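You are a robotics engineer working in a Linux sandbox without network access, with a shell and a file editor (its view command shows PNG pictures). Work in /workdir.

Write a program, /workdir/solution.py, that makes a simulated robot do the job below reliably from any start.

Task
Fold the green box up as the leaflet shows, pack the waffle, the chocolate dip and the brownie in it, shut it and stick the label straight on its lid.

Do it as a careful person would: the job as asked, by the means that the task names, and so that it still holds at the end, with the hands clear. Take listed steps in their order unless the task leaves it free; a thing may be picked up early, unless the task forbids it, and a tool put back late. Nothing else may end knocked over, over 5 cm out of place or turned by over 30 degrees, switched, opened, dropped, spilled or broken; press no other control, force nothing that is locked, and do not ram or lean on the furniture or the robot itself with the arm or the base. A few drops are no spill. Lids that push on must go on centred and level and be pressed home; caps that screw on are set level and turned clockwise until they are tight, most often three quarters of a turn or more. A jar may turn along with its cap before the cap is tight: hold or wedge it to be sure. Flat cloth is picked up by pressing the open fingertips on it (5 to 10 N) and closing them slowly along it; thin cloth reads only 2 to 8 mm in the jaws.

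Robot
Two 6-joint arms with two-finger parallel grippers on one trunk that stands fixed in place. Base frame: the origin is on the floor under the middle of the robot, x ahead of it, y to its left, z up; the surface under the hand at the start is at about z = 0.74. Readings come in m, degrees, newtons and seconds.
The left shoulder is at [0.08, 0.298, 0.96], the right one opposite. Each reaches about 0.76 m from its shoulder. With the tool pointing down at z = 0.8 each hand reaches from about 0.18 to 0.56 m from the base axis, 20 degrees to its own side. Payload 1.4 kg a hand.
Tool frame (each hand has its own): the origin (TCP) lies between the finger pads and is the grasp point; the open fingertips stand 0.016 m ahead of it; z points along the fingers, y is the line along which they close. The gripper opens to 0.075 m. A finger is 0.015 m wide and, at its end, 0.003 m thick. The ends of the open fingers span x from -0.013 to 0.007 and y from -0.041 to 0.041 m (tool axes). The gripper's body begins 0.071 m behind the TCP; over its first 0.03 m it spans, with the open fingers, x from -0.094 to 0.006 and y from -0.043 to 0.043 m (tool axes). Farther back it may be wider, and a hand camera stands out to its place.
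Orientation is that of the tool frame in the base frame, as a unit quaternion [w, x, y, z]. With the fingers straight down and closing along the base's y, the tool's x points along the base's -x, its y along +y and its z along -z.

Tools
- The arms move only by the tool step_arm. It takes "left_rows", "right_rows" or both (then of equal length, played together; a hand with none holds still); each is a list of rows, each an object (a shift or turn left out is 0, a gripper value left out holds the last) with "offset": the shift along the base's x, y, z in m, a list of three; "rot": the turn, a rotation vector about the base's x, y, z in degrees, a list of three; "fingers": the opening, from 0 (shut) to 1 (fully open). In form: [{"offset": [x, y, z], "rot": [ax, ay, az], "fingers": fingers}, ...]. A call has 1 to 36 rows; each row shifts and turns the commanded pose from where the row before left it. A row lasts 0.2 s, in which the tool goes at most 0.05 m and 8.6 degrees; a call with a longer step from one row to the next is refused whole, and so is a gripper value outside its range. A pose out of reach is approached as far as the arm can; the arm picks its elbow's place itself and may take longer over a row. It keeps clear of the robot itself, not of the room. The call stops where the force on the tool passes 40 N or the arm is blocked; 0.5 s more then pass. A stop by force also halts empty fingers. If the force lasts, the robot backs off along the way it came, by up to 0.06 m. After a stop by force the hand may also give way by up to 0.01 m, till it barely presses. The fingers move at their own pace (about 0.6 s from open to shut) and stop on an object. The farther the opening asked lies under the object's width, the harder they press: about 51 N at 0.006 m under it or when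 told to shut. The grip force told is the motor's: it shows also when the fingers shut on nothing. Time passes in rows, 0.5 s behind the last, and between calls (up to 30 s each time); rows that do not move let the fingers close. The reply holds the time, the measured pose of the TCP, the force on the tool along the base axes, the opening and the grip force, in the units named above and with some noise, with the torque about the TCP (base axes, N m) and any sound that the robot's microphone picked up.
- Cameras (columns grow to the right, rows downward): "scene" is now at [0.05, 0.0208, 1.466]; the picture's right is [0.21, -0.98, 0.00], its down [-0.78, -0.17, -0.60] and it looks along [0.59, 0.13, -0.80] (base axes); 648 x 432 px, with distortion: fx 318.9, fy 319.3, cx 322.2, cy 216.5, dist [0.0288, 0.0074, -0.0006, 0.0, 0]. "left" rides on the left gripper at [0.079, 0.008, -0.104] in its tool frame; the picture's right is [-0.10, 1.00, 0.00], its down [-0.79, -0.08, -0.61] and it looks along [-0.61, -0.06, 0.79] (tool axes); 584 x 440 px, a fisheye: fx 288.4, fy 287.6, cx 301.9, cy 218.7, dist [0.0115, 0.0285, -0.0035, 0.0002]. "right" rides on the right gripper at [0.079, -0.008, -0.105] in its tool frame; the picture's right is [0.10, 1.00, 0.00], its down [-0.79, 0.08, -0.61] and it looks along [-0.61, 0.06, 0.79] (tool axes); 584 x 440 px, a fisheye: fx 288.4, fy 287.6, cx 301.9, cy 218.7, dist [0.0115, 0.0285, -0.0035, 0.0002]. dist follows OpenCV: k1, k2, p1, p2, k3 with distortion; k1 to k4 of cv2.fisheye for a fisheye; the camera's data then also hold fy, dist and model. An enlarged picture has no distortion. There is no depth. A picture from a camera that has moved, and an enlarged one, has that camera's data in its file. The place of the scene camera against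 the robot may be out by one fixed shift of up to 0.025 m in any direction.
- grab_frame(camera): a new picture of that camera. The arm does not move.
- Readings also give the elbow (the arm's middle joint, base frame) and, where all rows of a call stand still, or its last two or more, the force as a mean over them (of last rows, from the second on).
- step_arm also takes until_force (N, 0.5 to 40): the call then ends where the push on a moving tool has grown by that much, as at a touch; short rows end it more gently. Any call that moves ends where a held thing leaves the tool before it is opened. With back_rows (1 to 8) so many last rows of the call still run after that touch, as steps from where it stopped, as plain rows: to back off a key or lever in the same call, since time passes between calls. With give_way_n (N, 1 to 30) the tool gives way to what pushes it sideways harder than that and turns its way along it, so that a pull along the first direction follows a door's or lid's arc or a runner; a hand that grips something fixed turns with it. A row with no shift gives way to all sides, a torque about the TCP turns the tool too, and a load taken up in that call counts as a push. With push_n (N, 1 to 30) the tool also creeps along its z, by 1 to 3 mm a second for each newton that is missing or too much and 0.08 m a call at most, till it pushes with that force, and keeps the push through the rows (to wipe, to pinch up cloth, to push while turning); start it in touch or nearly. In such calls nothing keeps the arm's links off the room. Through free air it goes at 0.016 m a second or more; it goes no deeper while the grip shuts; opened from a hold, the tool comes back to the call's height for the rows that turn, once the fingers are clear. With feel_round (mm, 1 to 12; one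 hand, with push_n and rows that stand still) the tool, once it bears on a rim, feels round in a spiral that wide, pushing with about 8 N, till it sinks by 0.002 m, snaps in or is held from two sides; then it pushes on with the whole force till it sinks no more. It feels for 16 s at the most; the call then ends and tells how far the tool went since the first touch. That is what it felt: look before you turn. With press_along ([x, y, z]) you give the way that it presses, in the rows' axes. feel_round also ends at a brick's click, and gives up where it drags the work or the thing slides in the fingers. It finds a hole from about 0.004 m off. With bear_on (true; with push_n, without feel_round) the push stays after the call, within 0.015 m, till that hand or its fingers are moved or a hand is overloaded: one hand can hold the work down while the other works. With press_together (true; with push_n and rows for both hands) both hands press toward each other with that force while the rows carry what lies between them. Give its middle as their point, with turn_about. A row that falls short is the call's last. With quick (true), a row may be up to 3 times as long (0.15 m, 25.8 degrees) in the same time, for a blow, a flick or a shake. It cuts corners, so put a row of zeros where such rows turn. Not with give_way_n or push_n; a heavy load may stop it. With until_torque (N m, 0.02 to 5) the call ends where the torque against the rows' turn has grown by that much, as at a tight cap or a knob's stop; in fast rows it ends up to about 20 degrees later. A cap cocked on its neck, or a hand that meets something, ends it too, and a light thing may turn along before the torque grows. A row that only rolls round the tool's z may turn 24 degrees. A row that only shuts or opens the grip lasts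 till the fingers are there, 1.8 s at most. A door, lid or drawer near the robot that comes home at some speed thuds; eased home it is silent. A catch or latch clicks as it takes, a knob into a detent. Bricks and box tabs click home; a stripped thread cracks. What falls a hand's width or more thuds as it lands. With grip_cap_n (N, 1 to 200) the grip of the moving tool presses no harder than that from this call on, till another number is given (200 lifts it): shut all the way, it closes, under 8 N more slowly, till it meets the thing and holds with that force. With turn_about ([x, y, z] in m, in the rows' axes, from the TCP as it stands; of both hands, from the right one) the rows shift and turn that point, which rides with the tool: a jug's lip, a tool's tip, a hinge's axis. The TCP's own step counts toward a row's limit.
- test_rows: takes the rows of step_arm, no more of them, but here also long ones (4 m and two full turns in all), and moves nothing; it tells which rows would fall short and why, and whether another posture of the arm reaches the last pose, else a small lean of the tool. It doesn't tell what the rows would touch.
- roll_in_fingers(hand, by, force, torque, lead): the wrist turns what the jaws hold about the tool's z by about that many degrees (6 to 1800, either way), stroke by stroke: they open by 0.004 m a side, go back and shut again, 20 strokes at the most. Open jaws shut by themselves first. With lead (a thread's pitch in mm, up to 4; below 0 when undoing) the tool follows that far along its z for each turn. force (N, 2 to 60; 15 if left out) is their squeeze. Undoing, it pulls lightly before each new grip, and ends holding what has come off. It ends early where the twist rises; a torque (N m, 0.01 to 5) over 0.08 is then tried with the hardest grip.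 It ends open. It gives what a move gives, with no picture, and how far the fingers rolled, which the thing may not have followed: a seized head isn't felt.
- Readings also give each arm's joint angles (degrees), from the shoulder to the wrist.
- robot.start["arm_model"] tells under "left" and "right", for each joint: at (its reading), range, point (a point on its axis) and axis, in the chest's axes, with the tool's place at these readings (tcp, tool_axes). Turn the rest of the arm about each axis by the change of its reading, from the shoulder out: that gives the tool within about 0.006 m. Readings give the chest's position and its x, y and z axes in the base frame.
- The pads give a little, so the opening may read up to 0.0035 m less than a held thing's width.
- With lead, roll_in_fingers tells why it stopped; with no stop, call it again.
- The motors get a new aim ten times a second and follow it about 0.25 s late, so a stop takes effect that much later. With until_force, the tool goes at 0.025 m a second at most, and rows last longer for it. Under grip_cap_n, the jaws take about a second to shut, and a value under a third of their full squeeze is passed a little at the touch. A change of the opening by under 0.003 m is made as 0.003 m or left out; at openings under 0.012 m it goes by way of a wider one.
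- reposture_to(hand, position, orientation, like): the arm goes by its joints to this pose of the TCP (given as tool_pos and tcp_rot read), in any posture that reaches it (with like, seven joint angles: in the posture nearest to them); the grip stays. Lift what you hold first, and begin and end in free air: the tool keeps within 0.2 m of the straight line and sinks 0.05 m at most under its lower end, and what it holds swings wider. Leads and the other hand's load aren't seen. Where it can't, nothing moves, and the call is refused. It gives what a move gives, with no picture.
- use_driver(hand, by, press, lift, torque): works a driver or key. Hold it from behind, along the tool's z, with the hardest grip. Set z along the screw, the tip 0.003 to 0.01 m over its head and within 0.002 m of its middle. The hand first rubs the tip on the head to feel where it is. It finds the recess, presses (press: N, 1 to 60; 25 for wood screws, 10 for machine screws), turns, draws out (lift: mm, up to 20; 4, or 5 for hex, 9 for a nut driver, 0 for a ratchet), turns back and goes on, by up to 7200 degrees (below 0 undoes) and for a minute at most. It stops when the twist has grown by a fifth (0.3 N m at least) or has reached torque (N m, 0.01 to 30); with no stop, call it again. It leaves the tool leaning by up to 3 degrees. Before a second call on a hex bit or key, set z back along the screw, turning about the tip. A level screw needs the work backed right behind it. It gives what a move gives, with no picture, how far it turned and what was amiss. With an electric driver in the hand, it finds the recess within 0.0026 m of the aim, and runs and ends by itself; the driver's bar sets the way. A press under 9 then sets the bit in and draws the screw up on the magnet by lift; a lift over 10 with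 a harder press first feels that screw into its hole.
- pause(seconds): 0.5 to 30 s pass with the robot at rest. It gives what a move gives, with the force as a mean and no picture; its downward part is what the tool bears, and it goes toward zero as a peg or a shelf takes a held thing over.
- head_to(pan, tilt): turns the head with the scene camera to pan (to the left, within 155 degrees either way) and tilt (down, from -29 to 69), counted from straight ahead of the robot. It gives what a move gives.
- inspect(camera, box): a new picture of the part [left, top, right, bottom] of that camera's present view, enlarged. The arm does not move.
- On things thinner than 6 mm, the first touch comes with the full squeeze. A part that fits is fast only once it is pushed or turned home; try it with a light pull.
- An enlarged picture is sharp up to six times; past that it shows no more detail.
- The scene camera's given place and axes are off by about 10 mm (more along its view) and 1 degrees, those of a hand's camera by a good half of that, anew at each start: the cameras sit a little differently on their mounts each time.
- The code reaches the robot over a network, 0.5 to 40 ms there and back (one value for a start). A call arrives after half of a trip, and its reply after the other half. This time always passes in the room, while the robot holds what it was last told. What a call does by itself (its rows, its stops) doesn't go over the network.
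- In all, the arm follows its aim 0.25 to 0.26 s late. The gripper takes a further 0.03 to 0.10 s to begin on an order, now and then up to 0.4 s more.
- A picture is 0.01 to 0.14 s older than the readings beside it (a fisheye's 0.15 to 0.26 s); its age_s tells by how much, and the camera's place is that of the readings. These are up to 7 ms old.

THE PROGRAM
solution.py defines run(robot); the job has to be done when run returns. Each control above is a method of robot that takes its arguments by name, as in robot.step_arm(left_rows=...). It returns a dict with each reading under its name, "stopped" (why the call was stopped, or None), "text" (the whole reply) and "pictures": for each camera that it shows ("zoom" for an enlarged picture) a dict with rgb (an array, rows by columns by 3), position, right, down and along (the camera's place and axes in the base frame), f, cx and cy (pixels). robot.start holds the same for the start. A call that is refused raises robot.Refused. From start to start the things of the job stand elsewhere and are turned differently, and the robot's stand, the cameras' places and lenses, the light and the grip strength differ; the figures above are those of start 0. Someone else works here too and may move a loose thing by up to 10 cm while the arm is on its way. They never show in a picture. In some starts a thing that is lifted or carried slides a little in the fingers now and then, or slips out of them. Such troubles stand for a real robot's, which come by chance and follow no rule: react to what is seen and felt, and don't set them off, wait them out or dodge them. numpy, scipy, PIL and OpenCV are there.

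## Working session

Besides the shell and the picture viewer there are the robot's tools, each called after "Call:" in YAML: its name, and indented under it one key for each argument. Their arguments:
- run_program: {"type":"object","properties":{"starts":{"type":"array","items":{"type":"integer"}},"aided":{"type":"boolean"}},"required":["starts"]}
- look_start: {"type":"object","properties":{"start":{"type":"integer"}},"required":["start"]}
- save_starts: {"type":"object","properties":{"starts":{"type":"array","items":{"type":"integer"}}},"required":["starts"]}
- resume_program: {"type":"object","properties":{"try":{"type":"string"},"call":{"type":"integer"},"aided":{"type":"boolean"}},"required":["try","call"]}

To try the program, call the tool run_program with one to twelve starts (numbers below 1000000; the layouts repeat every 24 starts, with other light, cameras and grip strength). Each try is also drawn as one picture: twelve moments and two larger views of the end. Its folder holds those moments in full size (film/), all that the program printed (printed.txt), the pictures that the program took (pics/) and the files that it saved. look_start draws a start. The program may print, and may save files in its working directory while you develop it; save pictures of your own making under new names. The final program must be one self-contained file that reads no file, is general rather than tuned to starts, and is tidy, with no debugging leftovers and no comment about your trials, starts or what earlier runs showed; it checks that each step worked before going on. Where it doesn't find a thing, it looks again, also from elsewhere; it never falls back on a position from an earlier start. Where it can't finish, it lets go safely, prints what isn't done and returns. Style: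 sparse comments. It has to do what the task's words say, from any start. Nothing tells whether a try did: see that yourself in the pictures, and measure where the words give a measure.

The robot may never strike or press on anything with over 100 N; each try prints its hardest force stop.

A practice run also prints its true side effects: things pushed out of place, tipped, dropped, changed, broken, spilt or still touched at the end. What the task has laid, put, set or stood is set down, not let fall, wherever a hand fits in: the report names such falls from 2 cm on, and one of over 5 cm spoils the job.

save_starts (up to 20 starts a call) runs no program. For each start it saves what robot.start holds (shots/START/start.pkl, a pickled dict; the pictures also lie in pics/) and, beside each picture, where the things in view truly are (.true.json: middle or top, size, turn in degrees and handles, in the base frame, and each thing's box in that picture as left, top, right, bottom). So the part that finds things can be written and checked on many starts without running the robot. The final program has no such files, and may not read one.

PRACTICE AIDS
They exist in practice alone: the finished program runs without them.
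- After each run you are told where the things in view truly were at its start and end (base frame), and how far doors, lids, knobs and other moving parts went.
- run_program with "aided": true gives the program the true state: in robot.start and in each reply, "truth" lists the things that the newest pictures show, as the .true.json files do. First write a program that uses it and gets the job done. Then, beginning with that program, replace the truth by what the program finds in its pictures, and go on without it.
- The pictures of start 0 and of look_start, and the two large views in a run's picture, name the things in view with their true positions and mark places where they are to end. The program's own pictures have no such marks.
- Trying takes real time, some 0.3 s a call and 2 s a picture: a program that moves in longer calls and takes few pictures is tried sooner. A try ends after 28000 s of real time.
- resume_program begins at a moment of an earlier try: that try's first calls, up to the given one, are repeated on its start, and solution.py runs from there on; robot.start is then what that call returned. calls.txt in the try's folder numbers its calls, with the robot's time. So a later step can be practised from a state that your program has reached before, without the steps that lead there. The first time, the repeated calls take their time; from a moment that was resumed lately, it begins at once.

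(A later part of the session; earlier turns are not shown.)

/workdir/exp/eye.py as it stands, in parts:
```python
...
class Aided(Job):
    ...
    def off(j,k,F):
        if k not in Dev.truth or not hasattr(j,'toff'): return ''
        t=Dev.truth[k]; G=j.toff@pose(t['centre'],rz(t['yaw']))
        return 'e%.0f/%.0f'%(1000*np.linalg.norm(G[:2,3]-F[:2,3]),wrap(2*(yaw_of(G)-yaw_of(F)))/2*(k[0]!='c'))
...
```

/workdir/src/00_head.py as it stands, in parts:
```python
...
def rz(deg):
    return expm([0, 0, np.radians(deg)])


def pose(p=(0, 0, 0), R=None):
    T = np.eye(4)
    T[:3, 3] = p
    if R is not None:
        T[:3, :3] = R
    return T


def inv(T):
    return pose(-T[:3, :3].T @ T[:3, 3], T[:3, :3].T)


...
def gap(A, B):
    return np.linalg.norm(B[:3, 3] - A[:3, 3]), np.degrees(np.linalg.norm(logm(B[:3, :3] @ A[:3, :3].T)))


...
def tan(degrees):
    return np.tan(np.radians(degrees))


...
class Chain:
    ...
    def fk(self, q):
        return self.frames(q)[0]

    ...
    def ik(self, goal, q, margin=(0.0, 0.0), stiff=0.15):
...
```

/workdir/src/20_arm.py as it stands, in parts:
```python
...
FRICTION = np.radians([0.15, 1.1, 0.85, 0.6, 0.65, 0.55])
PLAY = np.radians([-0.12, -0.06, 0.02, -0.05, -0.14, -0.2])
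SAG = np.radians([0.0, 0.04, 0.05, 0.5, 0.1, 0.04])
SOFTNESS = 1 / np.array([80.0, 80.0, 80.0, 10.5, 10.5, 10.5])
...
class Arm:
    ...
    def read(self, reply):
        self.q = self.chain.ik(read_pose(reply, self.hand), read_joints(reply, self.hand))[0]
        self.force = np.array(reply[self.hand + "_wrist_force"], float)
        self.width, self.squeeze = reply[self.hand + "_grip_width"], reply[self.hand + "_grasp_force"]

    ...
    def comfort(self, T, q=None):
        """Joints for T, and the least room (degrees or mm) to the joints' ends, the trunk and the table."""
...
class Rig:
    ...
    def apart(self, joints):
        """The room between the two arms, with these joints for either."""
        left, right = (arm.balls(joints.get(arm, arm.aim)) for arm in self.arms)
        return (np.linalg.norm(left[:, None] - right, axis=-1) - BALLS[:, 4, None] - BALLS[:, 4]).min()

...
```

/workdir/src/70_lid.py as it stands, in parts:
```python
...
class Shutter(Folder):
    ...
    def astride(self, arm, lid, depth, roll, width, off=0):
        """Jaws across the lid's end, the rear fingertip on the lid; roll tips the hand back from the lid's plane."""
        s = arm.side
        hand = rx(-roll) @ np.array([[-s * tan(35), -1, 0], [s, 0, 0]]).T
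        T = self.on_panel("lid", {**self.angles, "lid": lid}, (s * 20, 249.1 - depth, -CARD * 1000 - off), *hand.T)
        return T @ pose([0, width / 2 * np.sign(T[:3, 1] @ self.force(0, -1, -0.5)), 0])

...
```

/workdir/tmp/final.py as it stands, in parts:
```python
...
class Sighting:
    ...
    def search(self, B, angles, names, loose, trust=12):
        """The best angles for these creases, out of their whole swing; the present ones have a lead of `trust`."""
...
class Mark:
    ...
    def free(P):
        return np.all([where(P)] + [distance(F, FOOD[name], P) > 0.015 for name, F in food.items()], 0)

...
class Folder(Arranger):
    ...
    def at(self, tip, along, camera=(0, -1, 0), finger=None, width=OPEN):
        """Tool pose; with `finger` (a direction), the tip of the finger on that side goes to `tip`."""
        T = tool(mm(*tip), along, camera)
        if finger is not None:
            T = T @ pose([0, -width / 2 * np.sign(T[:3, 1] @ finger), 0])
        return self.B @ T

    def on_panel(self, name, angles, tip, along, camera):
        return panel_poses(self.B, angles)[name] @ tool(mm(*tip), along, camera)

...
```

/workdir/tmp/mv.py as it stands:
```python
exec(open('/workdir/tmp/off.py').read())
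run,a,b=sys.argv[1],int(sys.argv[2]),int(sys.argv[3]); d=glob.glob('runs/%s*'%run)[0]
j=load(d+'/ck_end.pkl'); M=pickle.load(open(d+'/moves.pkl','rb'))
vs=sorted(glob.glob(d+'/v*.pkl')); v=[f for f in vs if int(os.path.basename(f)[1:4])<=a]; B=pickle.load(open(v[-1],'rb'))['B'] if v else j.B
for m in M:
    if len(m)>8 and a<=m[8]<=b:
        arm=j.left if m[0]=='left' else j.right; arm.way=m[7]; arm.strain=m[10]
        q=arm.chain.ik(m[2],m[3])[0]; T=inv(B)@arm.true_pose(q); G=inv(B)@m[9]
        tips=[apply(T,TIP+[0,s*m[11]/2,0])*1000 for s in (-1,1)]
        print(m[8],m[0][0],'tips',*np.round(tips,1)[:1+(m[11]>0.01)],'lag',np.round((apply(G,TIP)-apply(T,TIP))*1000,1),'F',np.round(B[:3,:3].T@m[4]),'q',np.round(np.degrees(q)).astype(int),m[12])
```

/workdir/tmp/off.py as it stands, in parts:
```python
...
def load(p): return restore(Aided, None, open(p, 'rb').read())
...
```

```bash
cd /workdir && cat > tmp/t4.py <<'P'
exec(open('/workdir/tmp/off.py').read())
import glob,sys
j=load('runs/088_start126/ck_end.pkl')
rows=[]
for d in sorted(glob.glob('runs/08[4-8]_start*')):
    try: M=pickle.load(open(d+'/moves.pkl','rb'))
    except Exception: continue
    log=open(d+'/log.txt').read()
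    stops={int(n):t for n,t in re.findall(r'\[(\d+)\] STOPPED (.*)',log)}
    for k,m in enumerate(M):
        hand,told,P,q,F,tq,aim,way,n,goal,strain=m[:11]
        a=j.left if hand=='left' else j.right
        if n in stops:
            if 'blocked' in stops[n] and hand in stops[n]:
                C=a.chain.fk(aim+(FRICTION-PLAY)*way+(SOFTNESS+SAG)*strain); G=a.chain.fk(aim)
                print('BLOCKED',d[5:],n,hand,'%.0f mm %.0f deg'%(1000*gap(C,G)[0],gap(C,G)[1]),'vs meas %.0f mm %.0f deg'%(1000*gap(C,P)[0],gap(C,P)[1]),np.degrees((SOFTNESS+SAG)*strain).round(1).tolist(),stops[n][:75])
            continue
        if not strain.any(): continue
        nxt=next((x for x in M[k+1:] if x[0]==hand),None)
        if nxt is None or any(n<s<=nxt[8] for s in stops): continue
        rows.append((1000*gap(nxt[1],P)[0],gap(nxt[1],P)[1],d[5:],n,hand,np.degrees((SOFTNESS+SAG)*strain).round(1).tolist(),round(float(np.linalg.norm(F)))))
for r in sorted(rows,key=lambda r:-r[0])[:14]: print('%.0f %.0f'%r[:2],*r[2:])
print()
for r in sorted(rows,key=lambda r:-r[1])[:5]: print('%.0f %.0f'%r[:2],*r[2:])
P
OMP_NUM_THREADS=1 python3 tmp/t4.py
```

```text
BLOCKED 085_start70 471 left 60 mm 11 deg vs meas 57 mm 11 deg [0.4, 3.1, 1.9, 4.2, -3.5, 0.3] stopped in row 10 (left hand): the arm was blocked (arm near the other arm)
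BLOCKED 086_start78 291 right 240 mm 41 deg vs meas 238 mm 41 deg [0.0, 9.4, 6.0, 22.2, 3.9, -3.4] stopped in row 4 (right hand): the arm was blocked; the commanded pose is n
BLOCKED 086_start79 471 right 247 mm 41 deg vs meas 246 mm 42 deg [0.0, 9.6, 6.1, 22.6, 3.4, -3.2] stopped in row 4 (right hand): the arm was blocked; the commanded pose is n
BLOCKED 087_start96 320 left 58 mm 11 deg vs meas 59 mm 12 deg [0.4, 2.9, 1.9, 4.4, -3.0, 0.3] stopped in row 10 (left hand): the arm was blocked (arm near the other arm)
BLOCKED 088_start117 317 left 67 mm 12 deg vs meas 66 mm 13 deg [0.4, 3.4, 2.2, 4.9, -3.3, 0.3] stopped in row 9 (left hand): the arm was blocked (arm near the other arm);
BLOCKED 088_start126 316 right 242 mm 41 deg vs meas 238 mm 41 deg [0.0, 9.4, 6.0, 22.4, 3.7, -3.4] stopped in row 4 (right hand): the arm was blocked; the commanded pose is n
BLOCKED 088_start126 349 right 238 mm 41 deg vs meas 236 mm 41 deg [0.0, 9.2, 5.9, 22.3, 3.9, -3.4] stopped in row 4 (right hand): the arm was blocked; the commanded pose is n
BLOCKED 088_start126 402 right 241 mm 41 deg vs meas 240 mm 41 deg [0.0, 9.5, 6.0, 22.0, 3.9, -3.3] stopped in row 4 (right hand): the arm was blocked; the commanded pose is n
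BLOCKED 088_start131 720 right 3 mm 2 deg vs meas 270 mm 25 deg [0.0, 0.0, 0.0, 0.0, 0.0, 0.0] stopped in row 18 (right hand): the arm was blocked; the commanded pose is 
210 37 087_start95 471 right [0.0, 8.8, 5.6, 21.2, 4.7, -3.2] 23
209 37 085_start72 284 right [0.0, 8.9, 5.6, 20.6, 4.7, -3.2] 23
209 37 087_start96 294 right [0.0, 8.9, 5.6, 20.2, 5.1, -3.2] 25
207 37 088_start143 513 right [0.0, 8.7, 5.5, 21.2, 4.7, -3.3] 23
203 34 086_start78 322 right [0.0, 8.8, 5.6, 21.3, 4.0, -3.2] 30
203 36 087_start107 282 right [0.0, 8.6, 5.4, 20.3, 5.9, -3.2] 23
203 36 086_start77 324 right [0.0, 8.8, 5.6, 20.4, 5.5, -3.3] 23
203 36 085_start71 442 right [0.0, 8.6, 5.5, 20.8, 5.1, -3.2] 24
202 36 088_start117 292 right [0.0, 8.5, 5.4, 21.1, 4.7, -3.2] 25
202 34 087_start88 383 right [0.0, 8.8, 5.5, 19.4, 5.0, -3.0] 25
201 36 087_start93 335 right [0.0, 8.7, 5.4, 20.2, 5.6, -3.2] 24
201 36 087_start90 386 right [0.0, 8.7, 5.5, 21.7, 5.3, -3.3] 23
200 35 087_start92 278 right [0.0, 8.4, 5.4, 21.1, 4.7, -3.2] 25
200 35 087_start94 279 right [0.0, 8.5, 5.4, 20.4, 5.0, -3.2] 24

125 39 085_start70 554 right [0.0, 8.8, 4.9, 5.1, -6.0, -0.3] 25
209 37 085_start72 284 right [0.0, 8.9, 5.6, 20.6, 4.7, -3.2] 23
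209 37 087_start96 294 right [0.0, 8.9, 5.6, 20.2, 5.1, -3.2] 25
210 37 087_start95 471 right [0.0, 8.8, 5.6, 21.2, 4.7, -3.2] 23
207 37 088_start143 513 right [0.0, 8.7, 5.5, 21.2, 4.7, -3.3] 23
```

```bash
cd /workdir && cat > tmp/t5.py <<'P'
exec(open('/workdir/tmp/off.py').read())
import glob,sys
for d in sorted(glob.glob('runs/08[78]_start*')):
    try: j=load(d+'/ck_free.pkl')
    except Exception: continue
    log=open(d+'/log.txt').read(); m=re.search(r'CKPT free.*?roll box[^\n]*?beL=(\d+)',log,re.S); m2=re.search(r'CKPT free.*?roll box[^\n]*?feL=(\d+)',log,re.S)
    L,R=j.arms; y=(inv(j.B)@L.T)[:3,1]; y=y*np.sign(y[0])
    out=[]
    for lean in (-10,-5,0):
        T=j.at((64,18,16),(-tan(lean),tan(36),-1),finger=(-1,0,0),width=.05); q=R.comfort(T)[0]
        cl=L.chain.ik(L.told,L.aim)[0]
        out.append('%.0f/%.0f'%(1000*j.apart({R:q}),1000*j.apart({R:q,L:cl})))
    print(d[5:],'beL',m[1],'feL',m2[1],'hand yaw %.0f roll %.0f'%(np.degrees(np.arctan2(y[1],y[0])),np.degrees(np.arcsin(y[2]))),out)
P
OMP_NUM_THREADS=1 python3 tmp/t5.py
```

```text
087_start104 beL 100 feL 92 hand yaw 11 roll -1 ['-0/6', '16/22', '32/39']
087_start107 beL 101 feL 91 hand yaw 12 roll -1 ['-8/9', '9/25', '25/41']
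087_start88 beL 97 feL 87 hand yaw 8 roll -0 ['3/11', '18/28', '35/44']
087_start89 beL 97 feL 92 hand yaw 7 roll -0 ['12/20', '29/37', '45/54']
087_start90 beL 98 feL 86 hand yaw 9 roll 0 ['4/11', '20/28', '37/45']
087_start91 beL 102 feL 92 hand yaw 12 roll -1 ['0/6', '17/23', '33/40']
087_start92 beL 103 feL 92 hand yaw 14 roll -1 ['-0/4', '15/21', '31/37']
087_start93 beL 100 feL 91 hand yaw 10 roll -1 ['-2/8', '14/25', '31/42']
087_start94 beL 101 feL 92 hand yaw 12 roll -1 ['-7/3', '9/19', '25/36']
087_start95 beL 97 feL 86 hand yaw 8 roll -1 ['9/20', '25/36', '42/52']
087_start96 beL 101 feL 91 hand yaw 12 roll -0 ['6/10', '22/26', '38/43']
088_start108 beL 99 feL 92 hand yaw 10 roll -1 ['-8/9', '9/25', '25/41']
088_start109 beL 98 feL 87 hand yaw 9 roll 0 ['16/24', '32/40', '48/57']
088_start110 beL 111 feL 92 hand yaw 21 roll 1 ['-17/-10', '-0/6', '16/22']
088_start111 beL 99 feL 92 hand yaw 9 roll -1 ['9/27', '25/42', '41/58']
088_start115 beL 100 feL 92 hand yaw 10 roll -0 ['4/12', '20/29', '36/45']
088_start116 beL 101 feL 91 hand yaw 13 roll -1 ['1/6', '16/23', '32/40']
088_start117 beL 100 feL 91 hand yaw 11 roll -1 ['0/6', '16/23', '32/40']
088_start123 beL 105 feL 92 hand yaw 16 roll -1 ['-11/-4', '5/12', '22/29']
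088_start128 beL 96 feL 92 hand yaw 7 roll -0 ['10/19', '27/36', '43/52']
088_start131 beL 99 feL 92 hand yaw 10 roll -1 ['5/16', '21/33', '38/49']
088_start143 beL 105 feL 91 hand yaw 16 roll -1 ['3/5', '19/22', '35/38']
```

```bash
cd /workdir && awk -F'[][]' '$2>=835 && $2<=1135' runs/088_start111/log.txt | grep -v "route\|hold \|aim " | sed 's/tilt 0 //; s/ \(fe\|be\|o\|t\|i\)[LR]=[0-9]*//g' | cut -c1-170 | head -70
```

```text
[842] u84 box [0.456, 0.008, 0.741] -87 | F=90 lid=-1 wL=108 wR=86 l tip [-78.7  52.5 135.9] err [ 5.3 -3.8  1.7] F [-2.  3. -1.] g0.2 w68
[843] u68 box [0.456, 0.008, 0.741] -87 | F=90 lid=-5 tuck=1 wL=132 wR=86 l tip [-66.9  65.5 140.4] err [1.1 4.3 5.9] F [-2. -5. -0.] g0.2 w60
[845] past box [0.456, 0.008, 0.741] -87 | F=90 lid=-3 wL=128 wR=86 l tip [-68.   60.6 135. ] err [-0.  -0.6  0.5] F [-0. -1.  2.] g0.5 w60
[848] squeezed box [0.456, 0.008, 0.741] -87 | F=90 lid=4 wL=167 wR=86 l tip [-69.8  52.6 130.7] err [-3.8 -0.7 -3.3] F [ 0.  5. -1.] g2.3 w8
[852] look wingL [447, 10] -88 ERR[-2, -3, -1] lid=4 wL=90 wR=89  528/168 
[852] CKPT fold_wings call 852
[852] == shut_lid cpu 91
[860] pinched box [0.456, 0.008, 0.741] -87 | F=90 lid=2 tuck=2 wL=86 wR=86 l tip [-49.6  53.4 226.4] err [0.4 1.5 2.3] F [ 0.  1. -0.] g33.9 w2
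[862] swung box [0.456, 0.008, 0.741] -87 | F=90 tuck=85 wL=86 wR=86 l tip [-52.3  15.  186.4] err [-2.3 -1.7 -3.6] F [-1.  0.  6.] g33.9 w2
[874] handed box [0.457, 0.007, 0.742] -88 | B=90 lid=1 tuck=51 wL=86 wR=86 r tip [ 21.5  34.8 177.2] err [  1.5  -3.  -10.7] F [ 1. -1.  4.] g0.3 w62
[877] clasped [ 0.3 -1.7 -2.8] box [0.457, 0.008, 0.741] -88 | B=90 lid=-1 tuck=50 wL=86 wR=86 r tip [ 20.5  38.6 176.4] err [ 0.5 -0.2 -0.6] F [-1.  4.  6.] g0.3 w62
[884] clasped [-1.6 -2.1 -9. ] box [0.457, 0.008, 0.742] -88 | B=90 lid=-2 tuck=50 wL=86 wR=86 r tip [ 19.3  42.7 174.7] err [-0.7  6.6  8. ] F [ 3.  0. 15.] g1.5 w55
[891] clasped [ -2.6  -4.2 -15.2] box [0.457, 0.008, 0.742] -88 | B=90 tuck=50 wL=86 wR=86 r tip [ 18.4  42.6 173.8] err [-1.6  7.7 10.2] F [ 5. -1. 21.] g1.7 w45
[891] trying the jaws have not got over the tuck flap
[900] look lid tuck [448, 10] -88 ERR[-2, -2, -1] tuck=48 wL=90 wR=89  741/260 
[910] look  [451, 13] -88 ERR[-2, -3, -1] tuck=48 wL=90 wR=89  511/115 
[916] pinched box [0.46, 0.011, 0.741] -88 | F=90 lid=-1 tuck=51 wL=85 wR=86 l tip [-49.9  28.4 207.2] err [ 0.1 -4.1 -4.9] F [1. 2. 0.] g36.2 w2
[918] swung box [0.46, 0.011, 0.741] -88 | F=90 lid=-2 tuck=86 wL=85 wR=86 l tip [-50.6  19.6 187.2] err [-0.6 -3.7 -5.1] F [-0. -0.  6.] g36.1 w2
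[930] handed box [0.46, 0.011, 0.741] -88 | B=90 lid=3 tuck=50 wL=85 wR=86 r tip [ 29.4  31.1 167.2] err [  9.4 -11.3 -21.5] F [-0.  1.  2.] g0.1 w62
[935] clasped [0.1 0.2 0.6] box [0.46, 0.011, 0.741] -88 | B=90 lid=2 tuck=50 wL=85 wR=86 r tip [ 19.2  43.7 181.2] err [-0.8  0.8  3.4] F [-1.  1. -0.] g0.0 w62
[937] clasped [0.2 0.2 1.7] box [0.46, 0.011, 0.741] -88 | B=90 lid=2 tuck=50 wL=85 wR=86 r tip [ 21.6  37.5 164. ] err [ 1.6 -2.4 -3.6] F [-1.  2. -2.] g0.0 w55
[938] clasped [0.2 0.2 1.7] box [0.46, 0.011, 0.741] -88 | B=90 lid=2 tuck=46 wL=85 wR=86 r tip [ 21.   38.6 163.3] err [ 1.   0.1 -1.2] F [-1.  4.  1.] g0.2 w44
[940] clasped [0.  0.4 0.8] box [0.455, 0.012, 0.741] -90 | B=91 tuck=36 wL=85 wR=86 r tip [ 18.3  43.8 166.5] err [-1.7  2.2  3.8] F [ 1. -5. -1.] g1.2 w33
[941] CKPT clasped call 941
[942] look tuck [446, 15] -91  tuck=43/36 wL=91/85 wR=89  669/226 
[947] look lid tuck [446, 15] -90  lid=4 tuck=47 wL=91 wR=89  764/272 
[958] look  [446, 13] -90 ERR[-2, -3, -1] lid=4/-0 tuck=46/40 wL=90 wR=89  505/167 
[966] pinched box [0.454, 0.011, 0.741] -90 | F=90 tuck=49 wL=85 wR=86 l tip [-49.7  23.3 206.7] err [ 0.3 -2.8 -4.8] F [-0.  3. -1.] g36.7 w2
[968] swung box [0.454, 0.011, 0.741] -90 | F=90 lid=-1 tuck=86 wL=85 wR=86 l tip [-50.5  15.9 186.5] err [-0.5 -1.2 -3.6] F [-2. -0.  5.] g36.5 w2
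[981] handed box [0.454, 0.011, 0.741] -90 | B=90 lid=3 tuck=50 wL=85 wR=86 r tip [ 27.8  29.  166.7] err [  7.8  -9.8 -21.4] F [-0.  1.  2.] g0.1 w62
[984] clasped [-0.2  0.4  0.5] box [0.454, 0.011, 0.741] -90 | B=91 lid=2 tuck=50 wL=85 wR=86 r tip [ 18.1  40.  173.6] err [-1.9  0.3 -3.5] F [-1.  2. -1.] g0.1 w62
[985] clasped [-0.2  0.4  0.5] box [0.454, 0.011, 0.741] -90 | B=91 lid=2 tuck=50 wL=85 wR=86 r tip [ 19.1  35.7 162.4] err [-0.9 -1.3 -4.5] F [-1.  5.  0.] g0.1 w55
[986] clasped [-0.2  0.4  0.5] box [0.454, 0.011, 0.741] -90 | B=91 lid=3 tuck=47 wL=85 wR=86 r tip [ 18.5  36.6 161.1] err [-1.5  0.8 -2.7] F [-2.  5.  1.] g0.1 w44
[987] STOPPED stopped in row 2 (right hand): the held thing left the tool; the commanded pose is now the measured one
[994] clasped [ 1.5 -1.5 -0.8] box [0.453, 0.015, 0.742] -95 | B=91 lid=2 tuck=34 wL=85 wR=86 r tip [ 17.   42.8 165.7] err [-3.   3.9  3.7] F [-1.  0.  5.] g51.6 w33
[994] trying the jaws have not got over the tuck flap
[1007] look lid tuck [444, 18] -95  lid=6 tuck=38 wL=92 wR=88  775/387 
[1018] look  [447, 20] -96 ERR[-2, -3, -1] lid=6/-0 tuck=44 wL=91 wR=88  461/195 
[1025] pinched box [0.456, 0.018, 0.741] -96 | F=90 lid=1 tuck=49 wL=85 wR=86 l tip [-48.3  18.8 208.7] err [ 1.7 -3.1 -2.6] F [0. 2. 0.] g35.5 w2
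[1027] swung box [0.456, 0.018, 0.741] -96 | F=90 lid=-1 tuck=86 wL=85 wR=86 l tip [-49.1  11.3 186.3] err [ 0.9 -1.4 -2.2] F [-2. -1.  6.] g36.4 w2
[1037] handed box [0.458, 0.017, 0.741] -96 | B=90 lid=3 tuck=50 wL=85 wR=86 r tip [ 24.9  31.  177. ] err [  4.9  -3.5 -10.2] F [ 0. -2.  3.] g0.6 w62
[1042] clasped [-0.3 -0.8  0.8] box [0.458, 0.017, 0.741] -96 | B=90 lid=2 tuck=50 wL=85 wR=86 r tip [ 19.6  34.5 174.1] err [-0.4 -1.3 -2.1] F [ 0.  0. -2.] g0.0 w62
[1043] clasped [-0.3 -0.8  0.8] box [0.458, 0.017, 0.741] -96 | B=90 lid=3 tuck=50 wL=85 wR=86 r tip [ 19.4  33.3 165.3] err [-0.6 -0.2 -0.6] F [-2.  6.  1.] g0.3 w55
[1044] clasped [-0.3 -0.8  0.8] box [0.457, 0.018, 0.741] -96 | B=91 lid=4 tuck=47 wL=85 wR=86 r tip [ 18.9  33.5 164.7] err [-1.1  1.2  1.9] F [-3.  5.  1.] g0.2 w44
[1048] clasped [-0.4 -0.1 -1.3] box [0.453, 0.019, 0.741] -97 | B=91 lid=3 tuck=38 wL=85 wR=86 r tip [ 19.3  35.4 161.7] err [-0.7 -0.1  0.6] F [-1.  1.  4.] g1.9 w34
[1049] CKPT clasped call 1049
[1050] lid 15 box [0.459, 0.021, 0.743] -100 tilt 1 | F=90 B=91 lid=12 tuck=35 wL=85 wR=86 r tip [ 20.9  25.7 161.1] err [0.9 3.6 4.8] F [-2.  3.  9.] g50.9 w33
[1051] lid 30 box [0.457, 0.02, 0.744] -99 tilt 1 | F=90 B=91 lid=26 tuck=35 wL=85 wR=86 r tip [ 23.4  -0.1 149.1] err [ 3.4 -0.6  6.1] F [-2. -1.  7.] g51.0 w33
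[1052] lid 45 box [0.463, 0.017, 0.742] -98 | F=90 B=91 lid=43 tuck=34 wL=88 wR=88 r tip [ 24.2 -17.9 127.2] err [ 4.2 -1.1  2.5] F [ 1. -1.  8.] g50.2 w33
[1053] lid 64 box [0.472, 0.013, 0.742] -97 | F=90 lid=67 tuck=26 wL=89 wR=89 r tip [ 26.6 -32.9  88.7] err [ 6.6 -2.  -7.3] F [1. 0. 3.] g48.9 w32
[1054] roll 69 box [0.469, 0.016, 0.741] -98 | F=90 lid=64 tuck=23 wL=89 wR=89 r tip [ 20.  -37.2  95.1] err [-0.   4.7  5.7] F [0. 1. 1.] g4.1 w39
[1055] roll 72 box [0.469, 0.016, 0.741] -98 | F=90 lid=67 tuck=4 wL=89 wR=89 r tip [ 19.  -45.1  92.5] err [-1.   5.4  4.3] F [-0. -0.  1.] g2.2 w46
[1056] roll 77 box [0.468, 0.016, 0.741] -97 | F=90 lid=75 tuck=-29 wL=89 wR=89 r tip [ 19.3 -53.6  87. ] err [-0.7  4.2 -1.5] F [ 2. -2.  2.] g2.6 w50
[1057] roll 88 box [0.467, 0.015, 0.741] -97 | F=90 lid=89 tuck=-59 wR=89 r tip [ 20.8 -57.4  65.5] err [ 0.8 -1.7 -7.6] F [-0. -2.  3.] g2.9 w40
[1061] look lid tuck [458, 20] -98 ERR[-2, -3, -1] lid=64 tuck=110 wL=94 wR=89  529/179 
[1069] pressed box [0.469, 0.017, 0.741] -98 | F=90 B=91 lid=88 tuck=-13 wR=89 r tip [ 34.3 -38.3  63.1] err [ 4.3 -1.5 -4.8] F [-2.  1. 14.] g46.4 w0
[1073] look lid tuck [459, 19] -98 ERR[-2, -2, 0] lid=65 tuck=111 wL=95 wR=89  532/174 
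[1080] pressed box [0.469, 0.017, 0.741] -98 | F=90 B=91 lid=88 tuck=-13 wR=89 r tip [ 33.6 -37.9  63. ] err [ 3.6 -1.2 -5. ] F [-1.  1. 15.] g46.3 w0
[1084] look lid tuck [460, 19] -98 ERR[-2, -2, 0] lid=67 tuck=123 wL=93 wR=88  516/196 
[1092] pressed box [0.47, 0.016, 0.741] -97 | F=90 B=91 lid=88 tuck=-13 wR=89 r tip [ 32.9 -38.6  62.8] err [ 2.9 -1.9 -5.2] F [-1.  1. 14.] g46.7 w0
[1096] look lid tuck [461, 19] -98 ERR[-3, -3, -1] lid=66 tuck=120 wL=93 wR=88  536/181 
[1096] TROUBLE the lid is not shut ['persist', 'shut_lid']
[1097] look  [461, 19] -98 ERR[-3, -3, -1] lid=66 tuck=120 wL=93 wR=88  536/181 
[1105] pressed box [0.47, 0.016, 0.741] -97 | F=90 B=91 lid=88 tuck=-13 wR=89 r tip [ 36.5 -38.9  62.7] err [ 6.5 -2.1 -5.2] F [ 1. -2. 13.] g46.6 w0
[1109] look lid tuck [461, 19] -98 ERR[-2, -2, -1] lid=65 tuck=111 wL=95 wR=88  490/214 
[1117] pressed box [0.47, 0.016, 0.741] -97 | F=90 B=91 lid=88 tuck=-13 wR=89 r tip [ 33.9 -38.9  63. ] err [ 3.9 -2.2 -5. ] F [ 0. -1. 13.] g46.1 w0
[1121] look lid tuck [461, 19] -98 ERR[-2, -2, -1] lid=71 tuck=115 wL=96 wR=88  494/200 
[1127] pressed box [0.47, 0.016, 0.741] -97 | F=90 B=91 lid=88 tuck=-13 wR=89 r tip [ 31.5 -37.9  62.7] err [ 1.5 -1.2 -5.3] F [-0.  0. 14.] g45.9 w0
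[1131] look lid tuck [461, 19] -98 ERR[-3, -2, -1] lid=72 tuck=116 wL=96 wR=89  522/162 
[1131] TROUBLE the lid is not shut ['persist', 'shut_lid']
```

```bash
cd /workdir && python3 tmp/mv.py 088_start111 862 877 | cut -c1-150; echo; python3 tmp/mv.py 088_start111 922 931 | cut -c1-150; echo; grep -h "handed" runs/08[78]_start*/log.txt | sed 's/tilt 0 //; s/ \(fe\|be\|o\|t\|i\|w\)[LR]=[0-9]*//g' | cut -c1-150; grep toff runs/08[78]_start*/log.txt | cut -c6-80
```

```text
862 l tips [-52.6  15.2 185.2] lag [2.3 1.7 3.6] F [-1.  0.  6.] q [ 27  27 151 -86  67 -86]  oF19
863 r tips [105.8 -23.9  41.7] lag [-2.7  0.4  0.2] F [ 2. -2. -0.] q [ 36  25 125  -7 112  24] tR=87 iR=94 oF5
864 r tips [116.8 -22.2  43.2] [ 85.6 -21.8  42.8] lag [-2.6 -1.5 -1.1] F [ 1. -1. -0.] q [ 36  25 125  -7 112  24] tR=86 oR=90 oF5
865 r tips [108.3 -75.7 117.7] [ 77.1 -75.8 117.7] lag [ 4.  -7.5 -8.5] F [-1.  2.  0.] q [ 43   7 129   9 116  30]  oF6
866 r tips [ 19.4  65.7 248.3] [ 19.9   3.6 242.6] lag [1.8 3.8 0.9] F [ 2. -5. -4.] q [ 28  42  43  72  59 -63]  oF6
867 r tips [ 21.1  62.5 198.2] [ 21.6   0.2 193.8] lag [-1.6  5.8  4.9] F [-2.  5.  1.] q [ 28  39  59  61  59 -63]  oF6
868 r tips [ 21.5  63.9 198.7] [ 21.9   1.7 193.8] lag [-1.9  4.3  4.6] F [ 2. -4. -1.] q [ 28  39  59  60  60 -63]  oF5
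869 r tips [ 19.7  68.1 208.4] [ 20.    5.9 202.4] lag [-0.1  0.1 -4.6] F [ 2. -5. -2.] q [ 28  39  57  61  60 -63]  oF5
870 r tips [ 20.1  67.6 201.6] [ 20.4   5.4 196.7] lag [-0.5  0.7  1.7] F [ 1. -2. -1.] q [ 28  40  56  62  60 -63]  oF6
871 r tips [ 20.2  66.  182.3] [ 20.4   3.7 178. ] lag [-0.5  3.4  7.7] F [-0.  1.  2.] q [ 28  40  60  58  60 -63]  oF5
872 l tips [-51.8  14.7 185. ] lag [1.5 2.2 3.9] F [-3. -2. -0.] q [ 27  26 151 -86  67 -86] tuck=84 oF5
872 r tips [ 21.1  66.6 179.7] [ 21.4   4.3 175. ] lag [-1.5  2.8 10.6] F [ 1. -3.  4.] q [ 28  40  61  58  60 -63] tuck=84 oF4
873 l tips [-50.9  19.4 188.9] [-50.4  20.5 205.2] lag [ 0.4 -2.9 -7. ] F [-0. -0. -1.] q [ 27  26 150 -87  67 -87] tuck=67 oF5
874 l tips [-132.4  -20.4  206.8] [-131.9  -19.2  223.1] lag [2.  1.6 5.1] F [ 2.  2. -2.] q [ 12  12 166 -87  53 -87] tuck=51 oF5
875 r tips [ 20.5  77.2 178.4] [ 20.6  15.2 171.4] lag [-0.8 -7.   2.1] F [-0.  0.  7.] q [ 28  40  62  55  61 -63] lid=-3 oF4
876 r tips [ 20.5  76.4 178.5] [ 20.9  14.4 171.5] lag [-0.9 -6.3  1.9] F [1. 0. 6.] q [ 28  40  62  55  60 -64]  oF3
877 r tips [ 19.9  70.  179.2] [ 20.6   7.9 173.5] lag [-0.5  0.2  0.6] F [-1.  4.  6.] q [ 28  39  62  56  59 -63] lid=-1 oF3

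922 r tips [ 19.2  77.1 249.4] [ 21.1  15.  243.7] lag [-0.7 -0.7 -1.8] F [ 2. -6. -3.] q [ 27  47  34  77  57 -65]  oF5
923 r tips [ 22.6  71.9 195.1] [ 22.4   9.6 193.6] lag [-5.   4.2  7.3] F [-1.  6.  1.] q [ 27  45  48  68  58 -63]  oF5
924 r tips [ 18.5  74.7 193.6] [ 18.1  12.3 191.1] lag [-0.7  1.4  9.4] F [-1.  5.  2.] q [ 27  45  49  65  59 -62]  oF5
925 r tips [ 18.2  75.3 193.8] [ 17.7  12.9 191.1] lag [-0.5  0.8  9.3] F [ 1. -2. -1.] q [ 27  45  49  65  59 -62]  oF6
926 r tips [ 19.2  75.2 202.7] [ 18.7  12.9 199.7] lag [-1.4  0.9  0.5] F [-0.  1.  0.] q [ 27  45  47  67  59 -62]  oF5
927 r tips [ 20.9  70.1 184.1] [ 20.4   7.7 182.9] lag [-3.1  6.7  5.2] F [-2.  4.  2.] q [ 27  45  51  65  59 -62]  oF5
928 l tips [-52.8  22.5 185.6] lag [0.2 4.1 5.5] F [-2. -1. -1.] q [ 25  27 149 -85  64 -85]  oF9
928 r tips [ 21.4  70.9 181.7] [ 20.9   8.5 180.4] lag [-3.6  5.8  7.7] F [-1.  3.  8.] q [ 27  45  51  65  59 -62]  oF2
929 l tips [-52.   27.5 190.1] [-52.   28.8 206.4] lag [-0.5 -1.4 -6. ] F [-0.  0. -2.] q [ 25  27 148 -86  65 -85] tuck=69 oF9
930 l tips [-137.4   -6.4  219.6] [-137.4   -5.1  235.6] lag [ 4.7 -2.1 -5.4] F [ 1.  1. -2.] q [ 10  10 162 -83  51 -85] tuck=50 lid=3 B=90 oF2
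931 r tips [ 26.9  64.9 158.2] [ 26.2   2.5 158.8] lag [-9.  12.4 19.2] F [-0.  3.  1.] q [ 27  46  54  64  60 -62]  oF3

[663] handed box [0.437, 0.024, 0.741] -91 | B=91 lid=8 tuck=85 r tip [ 22.   31.3 187.7] err [ 2.  -4.5  0.2] F [-1. -1.  4.] g0.2 w62
[637] handed box [0.459, 0.028, 0.742] -90 | B=89 lid=1 tuck=52 r tip [ 18.2  32.5 187.5] err [ -1.8 -11.4  -1.5] F [ 2. -4.  4.] g0.1 w62
[721] handed box [0.439, 0.025, 0.741] -89 | B=90 lid=3 tuck=86 r tip [ 23.8  36.5 186.8] err [ 3.8 -5.8 -1.9] F [-1.  0.  4.] g0.2 w62
[665] handed box [0.454, 0.019, 0.741] -90 | B=90 lid=8 tuck=84 r tip [ 21.1  27.1 184.6] err [ 1.1 -7.5 -2.6] F [ 0. -1.  4.] g0.2 w62
[723] handed box [0.45, 0.024, 0.741] -88 | B=90 lid=6 tuck=85 r tip [ 22.5  33.9 185.7] err [ 2.5 -7.  -2.7] F [-1. -1.  4.] g0.2 w62
[692] handed box [0.439, 0.012, 0.745] -88 tilt 3 | B=89 lid=-2 tuck=66 r tip [ 16.5  36.3 188. ] err [-3.5 -8.8 -1.2] F [ 1. -4.  5.] g0.1 w62
[621] handed box [0.451, 0.024, 0.741] -90 | B=90 lid=7 tuck=94 r tip [ 21.1  31.4 175.9] err [  1.1 -12.1 -12.9] F [ 0. -1.  4.] g0.3 w62
[818] handed box [0.451, 0.027, 0.741] -90 | B=90 lid=4 tuck=88 r tip [ 21.9  36.8 187.3] err [ 1.9 -6.9 -1.6] F [-0.  0.  4.] g0.6 w62
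[613] handed box [0.444, 0.016, 0.741] -91 | B=90 lid=7 tuck=86 r tip [ 20.   31.6 189.2] err [ 0.  -7.1  1.1] F [-0. -2.  3.] g0.4 w62
[747] handed box [0.438, 0.013, 0.741] -92 | B=91 lid=9 tuck=79 r tip [ 21.4  33.3 189. ] err [ 1.4 -3.1  1.4] F [-1. -0.  5.] g0.2 w62
[804] handed box [0.446, 0.017, 0.741] -92 | B=90 lid=4 tuck=90 r tip [ 20.8  35.  185.3] err [ 0.8 -6.  -3.2] F [-1. -1.  3.] g0.3 w62
[874] handed box [0.457, 0.007, 0.742] -88 | B=90 lid=1 tuck=51 r tip [ 21.5  34.8 177.2] err [  1.5  -3.  -10.7] F [ 1. -1.  4.] g0.3 w62
[930] handed box [0.46, 0.011, 0.741] -88 | B=90 lid=3 tuck=50 r tip [ 29.4  31.1 167.2] err [  9.4 -11.3 -21.5] F [-0.  1.  2.] g0.1 w62
[981] handed box [0.454, 0.011, 0.741] -90 | B=90 lid=3 tuck=50 r tip [ 27.8  29.  166.7] err [  7.8  -9.8 -21.4] F [-0.  1.  2.] g0.1 w62
[1037] handed box [0.458, 0.017, 0.741] -96 | B=90 lid=3 tuck=50 r tip [ 24.9  31.  177. ] err [  4.9  -3.5 -10.2] F [ 0. -2.  3.] g0.6 w62
[677] handed box [0.442, 0.037, 0.741] -84 | B=91 lid=11 tuck=86 r tip [ 20.3  22.9 177.5] err [  0.3 -12.6  -9.9] F [-0. -2.  4.] g0.1 w62
[620] handed box [0.446, 0.028, 0.741] -87 | B=90 lid=5 tuck=85 r tip [ 22.1  35.8 190.8] err [ 2.1 -6.4  2.2] F [-1. -1.  4.] g1.1 w62
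[749] handed box [0.456, 0.008, 0.741] -91 | B=90 lid=3 tuck=86 r tip [ 25.6  35.  186.6] err [ 5.6 -7.1 -2.1] F [-1. -1.  3.] g0.2 w62
[752] handed box [0.447, 0.022, 0.741] -87 | B=91 lid=8 tuck=82 r tip [ 19.5  32.3 187.1] err [-0.5 -6.7 -1. ] F [-2.  1.  3.] g0.4 w62
[637] handed box [0.47, 0.02, 0.741] -88 | B=90 lid=6 tuck=88 r tip [ 22.8  33.  181.5] err [ 2.8 -6.3 -6.7] F [-2. -1.  4.] g0.2 w62
[679] handed box [0.474, 0.025, 0.742] -88 | B=90 lid=-1 tuck=85 r tip [ 23.3  45.  189.2] err [ 3.3 -1.4 -0.1] F [ 1. -3.  7.] g0.1 w62
[774] handed box [0.469, 0.03, 0.742] -90 | B=89 lid=-2 tuck=79 r tip [ 23.5  42.7 183.1] err [ 3.5 -5.2 -6.4] F [ 3. -4.  3.] g0.1 w62
[822] handed box [0.473, 0.03, 0.742] -88 | B=89 lid=-3 tuck=84 r tip [ 22.6  50.5 185.7] err [ 2.6  0.7 -4. ] F [1. 2. 8.] g0.1 w62
[870] handed box [0.446, 0.02, 0.741] -89 | B=90 lid=7 tuck=90 r tip [ 20.9  28.2 179.6] err [  0.9 -11.6  -8.7] F [-1. -1.  2.] g0.7 w62
087_start104/log.txt:[43] toff [2.1 2.6 0. ] -0.6
087_start107/log.txt:[43] toff [-8.5  4.9  0. ] -0.9
087_start88/log.txt:[43] toff [ 3.3 -2.8  0. ] 0.5
087_start89/log.txt:[43] toff [-8.  -0.9  0. ] 0.5
087_start90/log.txt:[43] toff [-19.   -4.7   0. ] 0.0
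087_start91/log.txt:[43] toff [ 0.5 -0.2  0. ] -0.6
087_start92/log.txt:[43] toff [-1.2 -0.9  0. ] -0.6
087_start93/log.txt:[43] toff [-13.    3.9   0. ] 0.2
087_start94/log.txt:[43] toff [-6.9  0.9  0. ] -0.0
087_start95/log.txt:[43] toff [-6.2  5.3  0. ] -0.9
087_start96/log.txt:[43] toff [-4.3  1.   0. ] 0.5
087_start99/log.txt:[43] toff [ 3.2 -1.5  0. ] 0.5
088_start108/log.txt:[43] toff [ 0.1 -2.8  0. ] 0.1
088_start109/log.txt:[43] toff [-3.3  2.2  0. ] 0.3
088_start110/log.txt:[43] toff [5.7 2.4 0. ] -1.2
088_start111/log.txt:[43] toff [-6.6  1.8  0. ] 0.4
088_start115/log.txt:[43] toff [-1.4 -1.4  0. ] -0.2
088_start116/log.txt:[43] toff [-2.  -0.1  0. ] -0.6
088_start117/log.txt:[43] toff [-8.8  2.7  0. ] -0.0
088_start123/log.txt:[43] toff [4.7 0.1 0. ] 0.2
088_start126/log.txt:[43] toff [-8.1  0.7  0. ] -0.3
088_start128/log.txt:[43] toff [2.6 2.  0. ] -0.6
088_start131/log.txt:[43] toff [-6.5  4.1  0. ] -0.8
088_start143/log.txt:[43] toff [-3.   0.7  0. ] -0.4
```

```bash
cd /workdir && cat > tmp/t6.py <<'P'
import glob,re
for d in sorted(glob.glob('runs/08[678]_start*')):
    L=open(d+'/log.txt').read().split('\n')
    for k,l in enumerate(L):
        if ' swung ' in l and 'tuck=' in l and int(re.search(r'tuck=(-?\d+)',l)[1])>70:
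            g=lambda key,s,dflt=0: int(m[1]) if (m:=re.search(r'[ |]'+key+r'=(-?\d+)',s)) else dflt
            tip=[float(x) for x in re.search(r'tip \[([^\]]*)\]',l)[1].split()]
            look=next((x for x in L[k::-1] if ' look ' in x),'')
            rest=[x for x in L[k+1:k+12] if ' handed ' in x or ' clasped [' in x]
            out=''
            for x in rest[:5]:
                t=[float(y) for y in re.search(r'tip \[([^\]]*)\]',x)[1].split()]
                out+=' | %d/%d v%.0f z%.0f'%(g('lid',x),g('tuck',x),t[1],t[2])
            print(d[5:8],d[14:],'x%s'%re.search(r'\[(\d+), ',look)[1],'lid',g('lid',l),'tuck',g('tuck',l),'est %.0f'%((24.6-tip[1])/119.4*57.3),'seen',g('lid',look),out)
P
python3 tmp/t6.py
```

```text
086 76 x439 lid 2 tuck 83 est 2 seen 0  | 4/88 v40 z189 | 4/104 v42 z176 | 4/119 v43 z165 | 2/125 v42 z162 | 3/132 v43 z162
086 77 x434 lid 1 tuck 86 est 4 seen 3  | 6/93 v29 z178 | 3/104 v37 z174 | 3/115 v38 z163 | 3/119 v38 z163 | 4/125 v41 z163
086 83 x450 lid 0 tuck 87 est 2 seen 2  | 4/89 v35 z187 | 2/103 v46 z178 | 6/114 v43 z165 | 6/116 v42 z164 | 6/120 v44 z166
086 84 x437 lid 2 tuck 84 est 4 seen 0  | 6/88 v33 z187 | 3/106 v39 z174 | 2/116 v40 z166 | 2/121 v41 z164 | 4/126 v42 z165
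086 86 x448 lid 4 tuck 80 est 1 seen 0  | 6/85 v39 z190 | 3/108 v46 z177 | 1/118 v44 z166 | 2/125 v42 z162 | 4/132 v44 z162
086 87 x443 lid 2 tuck 83 est 4 seen 3  | 5/83 v36 z188 | 2/100 v41 z177 | 3/114 v41 z165 | 3/117 v40 z164 | 4/122 v42 z164
087 104 x438 lid 6 tuck 79 est 6 seen 4  | 8/85 v31 z188 | 7/107 v36 z173 | 6/116 v36 z168 | 4/122 v36 z165 | 4/127 v40 z165
087 107 x451 lid -2 tuck 88 est 2 seen 0  | 1/52 v32 z188 | -4/52 v42 z185 | -8/52 v51 z180 | -1/46 v56 z180 | -1/44 v47 z170
087 88 x442 lid -1 tuck 88 est 2 seen 0  | 3/86 v36 z187 | 1/96 v46 z181 | 1/110 v44 z167 | 3/113 v42 z165 | 5/116 v43 z166
087 89 x443 lid 4 tuck 82 est 6 seen 4  | 8/84 v27 z185 | 4/102 v36 z174 | 6/110 v37 z164 | 7/112 v35 z164 | 8/116 v38 z164
087 90 x429 lid 1 tuck 84 est 3 seen 3  | 6/85 v34 z186 | 2/102 v41 z176 | 5/112 v42 z165 | 5/117 v41 z163 | 6/121 v42 z163
087 93 x435 lid -5 tuck 93 est -1 seen 0  | -2/66 v36 z188 | -1/50 v44 z181 | -1/47 v45 z170 | -1/46 v38 z161
087 94 x442 lid 1 tuck 84 est 2 seen 0  | 7/94 v31 z176 | 0/105 v44 z175 | 2/114 v41 z165 | 3/116 v41 z164 | 4/120 v44 z165
087 95 x444 lid 1 tuck 84 est 2 seen 0  | 4/88 v37 z187 | 1/103 v42 z177 | 2/115 v40 z166 | 3/116 v41 z166 | 4/120 v44 z166
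087 96 x439 lid 3 tuck 83 est 4 seen 4  | 7/86 v32 z189 | 5/104 v36 z176 | 5/118 v37 z166 | 2/124 v36 z162 | 4/132 v40 z163
088 108 x438 lid 7 tuck 80 est 6 seen 4  | 9/79 v33 z189 | 8/102 v35 z174 | 9/117 v35 z165 | 6/121 v35 z164 | 4/128 v37 z162
088 109 x441 lid 0 tuck 86 est 3 seen 2  | 4/90 v35 z185 | 0/101 v43 z180 | 3/115 v40 z165 | 3/117 v38 z165 | 4/122 v41 z166
088 111 x447 lid 0 tuck 85 est 5 seen 4  | 1/51 v35 z177 | -1/50 v39 z176 | -2/50 v43 z175 | 0/50 v43 z174
088 111 x451 lid -2 tuck 86 est 2 seen 0  | 3/50 v31 z167 | 2/50 v44 z181 | 2/50 v38 z164 | 2/46 v39 z163 | 0/36 v44 z166
088 111 x446 lid -1 tuck 86 est 4 seen 4  | 3/50 v29 z167 | 2/50 v40 z174 | 2/50 v36 z162 | 3/47 v37 z161 | 2/34 v43 z166
088 111 x447 lid -1 tuck 86 est 6 seen 6  | 3/50 v31 z177 | 2/50 v34 z174 | 3/50 v33 z165 | 4/47 v34 z165 | 3/38 v35 z162
088 115 x439 lid 5 tuck 79 est 6 seen 4  | 11/86 v23 z178 | 6/101 v34 z173 | 7/111 v33 z164 | 6/114 v33 z163 | 8/119 v34 z163
088 116 x442 lid 1 tuck 84 est 3 seen 0  | 5/85 v36 z191 | 3/102 v41 z180 | 4/120 v40 z165 | 1/124 v39 z163 | 3/132 v42 z163
088 117 x444 lid -1 tuck 87 est 3 seen 3  | 3/86 v35 z187 | 3/95 v41 z177 | 5/107 v41 z164 | 6/110 v42 z164 | 7/116 v45 z164
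088 128 x447 lid 4 tuck 81 est 4 seen 4  | 8/82 v32 z187 | 5/102 v39 z174 | 5/114 v40 z166 | 3/118 v39 z163 | 5/123 v40 z164
088 131 x459 lid 1 tuck 85 est 4 seen 3  | 6/88 v33 z182 | 4/100 v39 z174 | 6/108 v37 z164 | 6/112 v38 z164 | 8/117 v40 z163
088 131 x467 lid -1 tuck 85 est 1 seen 0  | -1/85 v45 z189 | -2/91 v58 z188 | -3/92 v69 z187 | -5/92 v62 z183 | -2/62 v63 z176
088 131 x459 lid -4 tuck 88 est -0 seen 0  | -2/79 v43 z183 | -2/78 v48 z182 | -3/90 v53 z178 | -8/91 v51 z178 | -3/84 v50 z186
088 131 x465 lid -3 tuck 86 est -1 seen 0  | -3/84 v50 z186 | -3/84 v52 z183 | -3/97 v47 z179 | 1/99 v57 z176 | 4/104 v52 z169
088 143 x440 lid 1 tuck 85 est 4 seen 3  | 7/90 v28 z180 | 1/102 v40 z176 | 3/114 v40 z164 | 4/117 v41 z164 | 5/122 v42 z164
```

```bash
cd /workdir && cat > tmp/t7.py <<'P'
exec(open('/workdir/tmp/off.py').read())
j=load('runs/088_start111/ck_fold_wings.pkl'); L,R=j.arms
print(j.last_place[:2,3]*1000, j.angles['back'])
for x in (.425,.438,.452):
  for y in (.01,.03):
    j.B=pose([x,y,j.B[2,3]],rz(-90)); o=[]
    for lid,off,roll in ((0,16,0),(-3,26,0),(-3,26,-6),(-3,26,-10)):
        o.append([round(np.degrees(R.comfort(j.astride(R,lid,d,roll,.062,off))[0][2])) for d in (-40,-2,9)])
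    def pinch(w): return j.on_panel("tuck", {**j.angles,'lid':2, "tuck": w}, (L.side * 50, 286, -0.8), (-L.side * tan(50), -1, 0), (L.side, 0, 0))
    q,c=L.comfort(pinch(83))
    print(x,y,o,np.degrees(q).round().astype(int).tolist(),round(c), 'apart',[round(1000*j.apart({L:q,R:R.comfort(j.astride(R,2,-2,roll,.062,26))[0]})) for roll in (0,-6,-10)])
P
OMP_NUM_THREADS=1 python3 tmp/t7.py; awk -F'[][]' '$2>=655 && $2<=722' runs/088_start131/log.txt | grep -v "route\|aim " | sed 's/tilt 0 //; s/ \(fe\|be\|o\|t\|i\)[LR]=[0-9]*//g' | cut -c1-170 | head -40
```

```text
[438.  20.] 90.0
0.425 0.01 [[45, 57, 60], [9, 40, 44], [43, 56, 59], [54, 65, 67]] [28, 24, 153, -86, 67, -86] -3 apart [67, 67, 68]
0.425 0.03 [[39, 53, 56], [7, 32, 38], [36, 52, 55], [49, 61, 64]] [24, 24, 155, -87, 63, -86] -5 apart [67, 68, 68]
0.438 0.01 [[35, 50, 53], [6, 25, 33], [32, 49, 53], [46, 59, 62]] [27, 25, 150, -84, 66, -86] 0 apart [67, 67, 68]
0.438 0.03 [[25, 45, 49], [6, 8, 22], [17, 44, 48], [41, 55, 58]] [23, 25, 152, -86, 62, -86] -2 apart [68, 68, 68]
0.452 0.01 [[13, 41, 45], [6, 6, 7], [7, 40, 44], [36, 52, 55]] [26, 27, 147, -83, 64, -86] 3 apart [67, 68, 68]
0.452 0.03 [[8, 34, 39], [6, 6, 6], [6, 32, 38], [27, 47, 51]] [22, 26, 149, -84, 61, -86] 1 apart [68, 68, 69]
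[659] look  [467, 21] -89 ERR[-1, -2, 0] tuck=70 wL=94 wR=94  552/59 
[664] pinched box [0.474, 0.025, 0.741] -88 | F=90 tuck=70 wL=86 wR=91 l tip [-51.2  26.1 197.6] err [-1.2 -0.2 -3.2] F [-1.  0. -1.] g34.2 w2
[666] swung box [0.474, 0.025, 0.741] -88 | F=90 lid=-1 tuck=85 wL=86 wR=91 l tip [-51.5  23.3 189.7] err [-1.5 -0.8 -2.8] F [1. 2. 6.] g33.4 w2
[679] handed box [0.474, 0.025, 0.742] -88 | B=90 lid=-1 tuck=85 wL=86 wR=91 r tip [ 23.3  45.  189.2] err [ 3.3 -1.4 -0.1] F [ 1. -3.  7.] g0.1 w62
[686] clasped [-1.3 -5.  -9.4] box [0.474, 0.025, 0.744] -88 tilt 2 | B=90 lid=-2 tuck=91 wL=86 wR=91 r tip [ 18.6  57.6 188.4] err [-1.4 10.9 10.1] F [ 5. -2. 14.] g1.1 
[694] clasped [-1.8 -2.1 -9.4] box [0.475, 0.026, 0.747] -88 tilt 6 | B=89 lid=-3 tuck=92 wL=86 wR=91 r tip [ 19.1  69.  186.7] err [-0.9 14.7  7.6] F [ 3. -1. 13.] g1.0 
[701] clasped [  0.   -9.6 -12.8] box [0.474, 0.027, 0.744] -88 tilt 2 | B=89 lid=-5 tuck=92 wL=86 wR=91 r tip [ 10.6  61.9 183.2] err [-9.4 11.6 13.9] F [ 4. -1. 15.] g4
[706] clasped [ 0.1 -0.5  0.1] box [0.474, 0.026, 0.741] -88 | B=89 lid=-2 tuck=62 wL=86 wR=91 r tip [ 19.7  63.4 176.3] err [-0.3  1.3 -3. ] F [ 0. -1. -2.] g0.1 w62
[712] clasped [ 0.5 -1.  -2.7] box [0.475, 0.026, 0.742] -89 | B=89 lid=-2 tuck=59 wL=86 wR=91 r tip [ 17.9  58.4 173.8] err [-2.1  1.   4. ] F [ 2. -2.  7.] g6.2 w54
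[714] clasped [ 0.3 -1.3 -3.5] box [0.473, 0.027, 0.741] -90 | B=90 lid=-1 tuck=44 wL=86 wR=91 r tip [ 20.5  59.3 170. ] err [0.5 3.8 2.9] F [ 1. -0.  6.] g3.7 w44
[716] clasped [ 0.1 -1.7 -3.6] box [0.472, 0.028, 0.742] -92 | B=90 lid=-3 tuck=39 wL=86 wR=91 r tip [ 20.   60.8 164.4] err [ 0.   2.5 -0.2] F [ 0. -1.  7.] g26.6 w38
[716] trying the jaws have not got over the tuck flap
[720] STOPPED stopped in row 18 (right hand): the arm was blocked; the commanded pose is now the measured one
[721] TEXT right r1 the arm can't take that pose from this posture; 0.027 m and 0.0
[722] TEXT right r1 the arm can't take that pose from this posture; 0.03 m and 0.0
```

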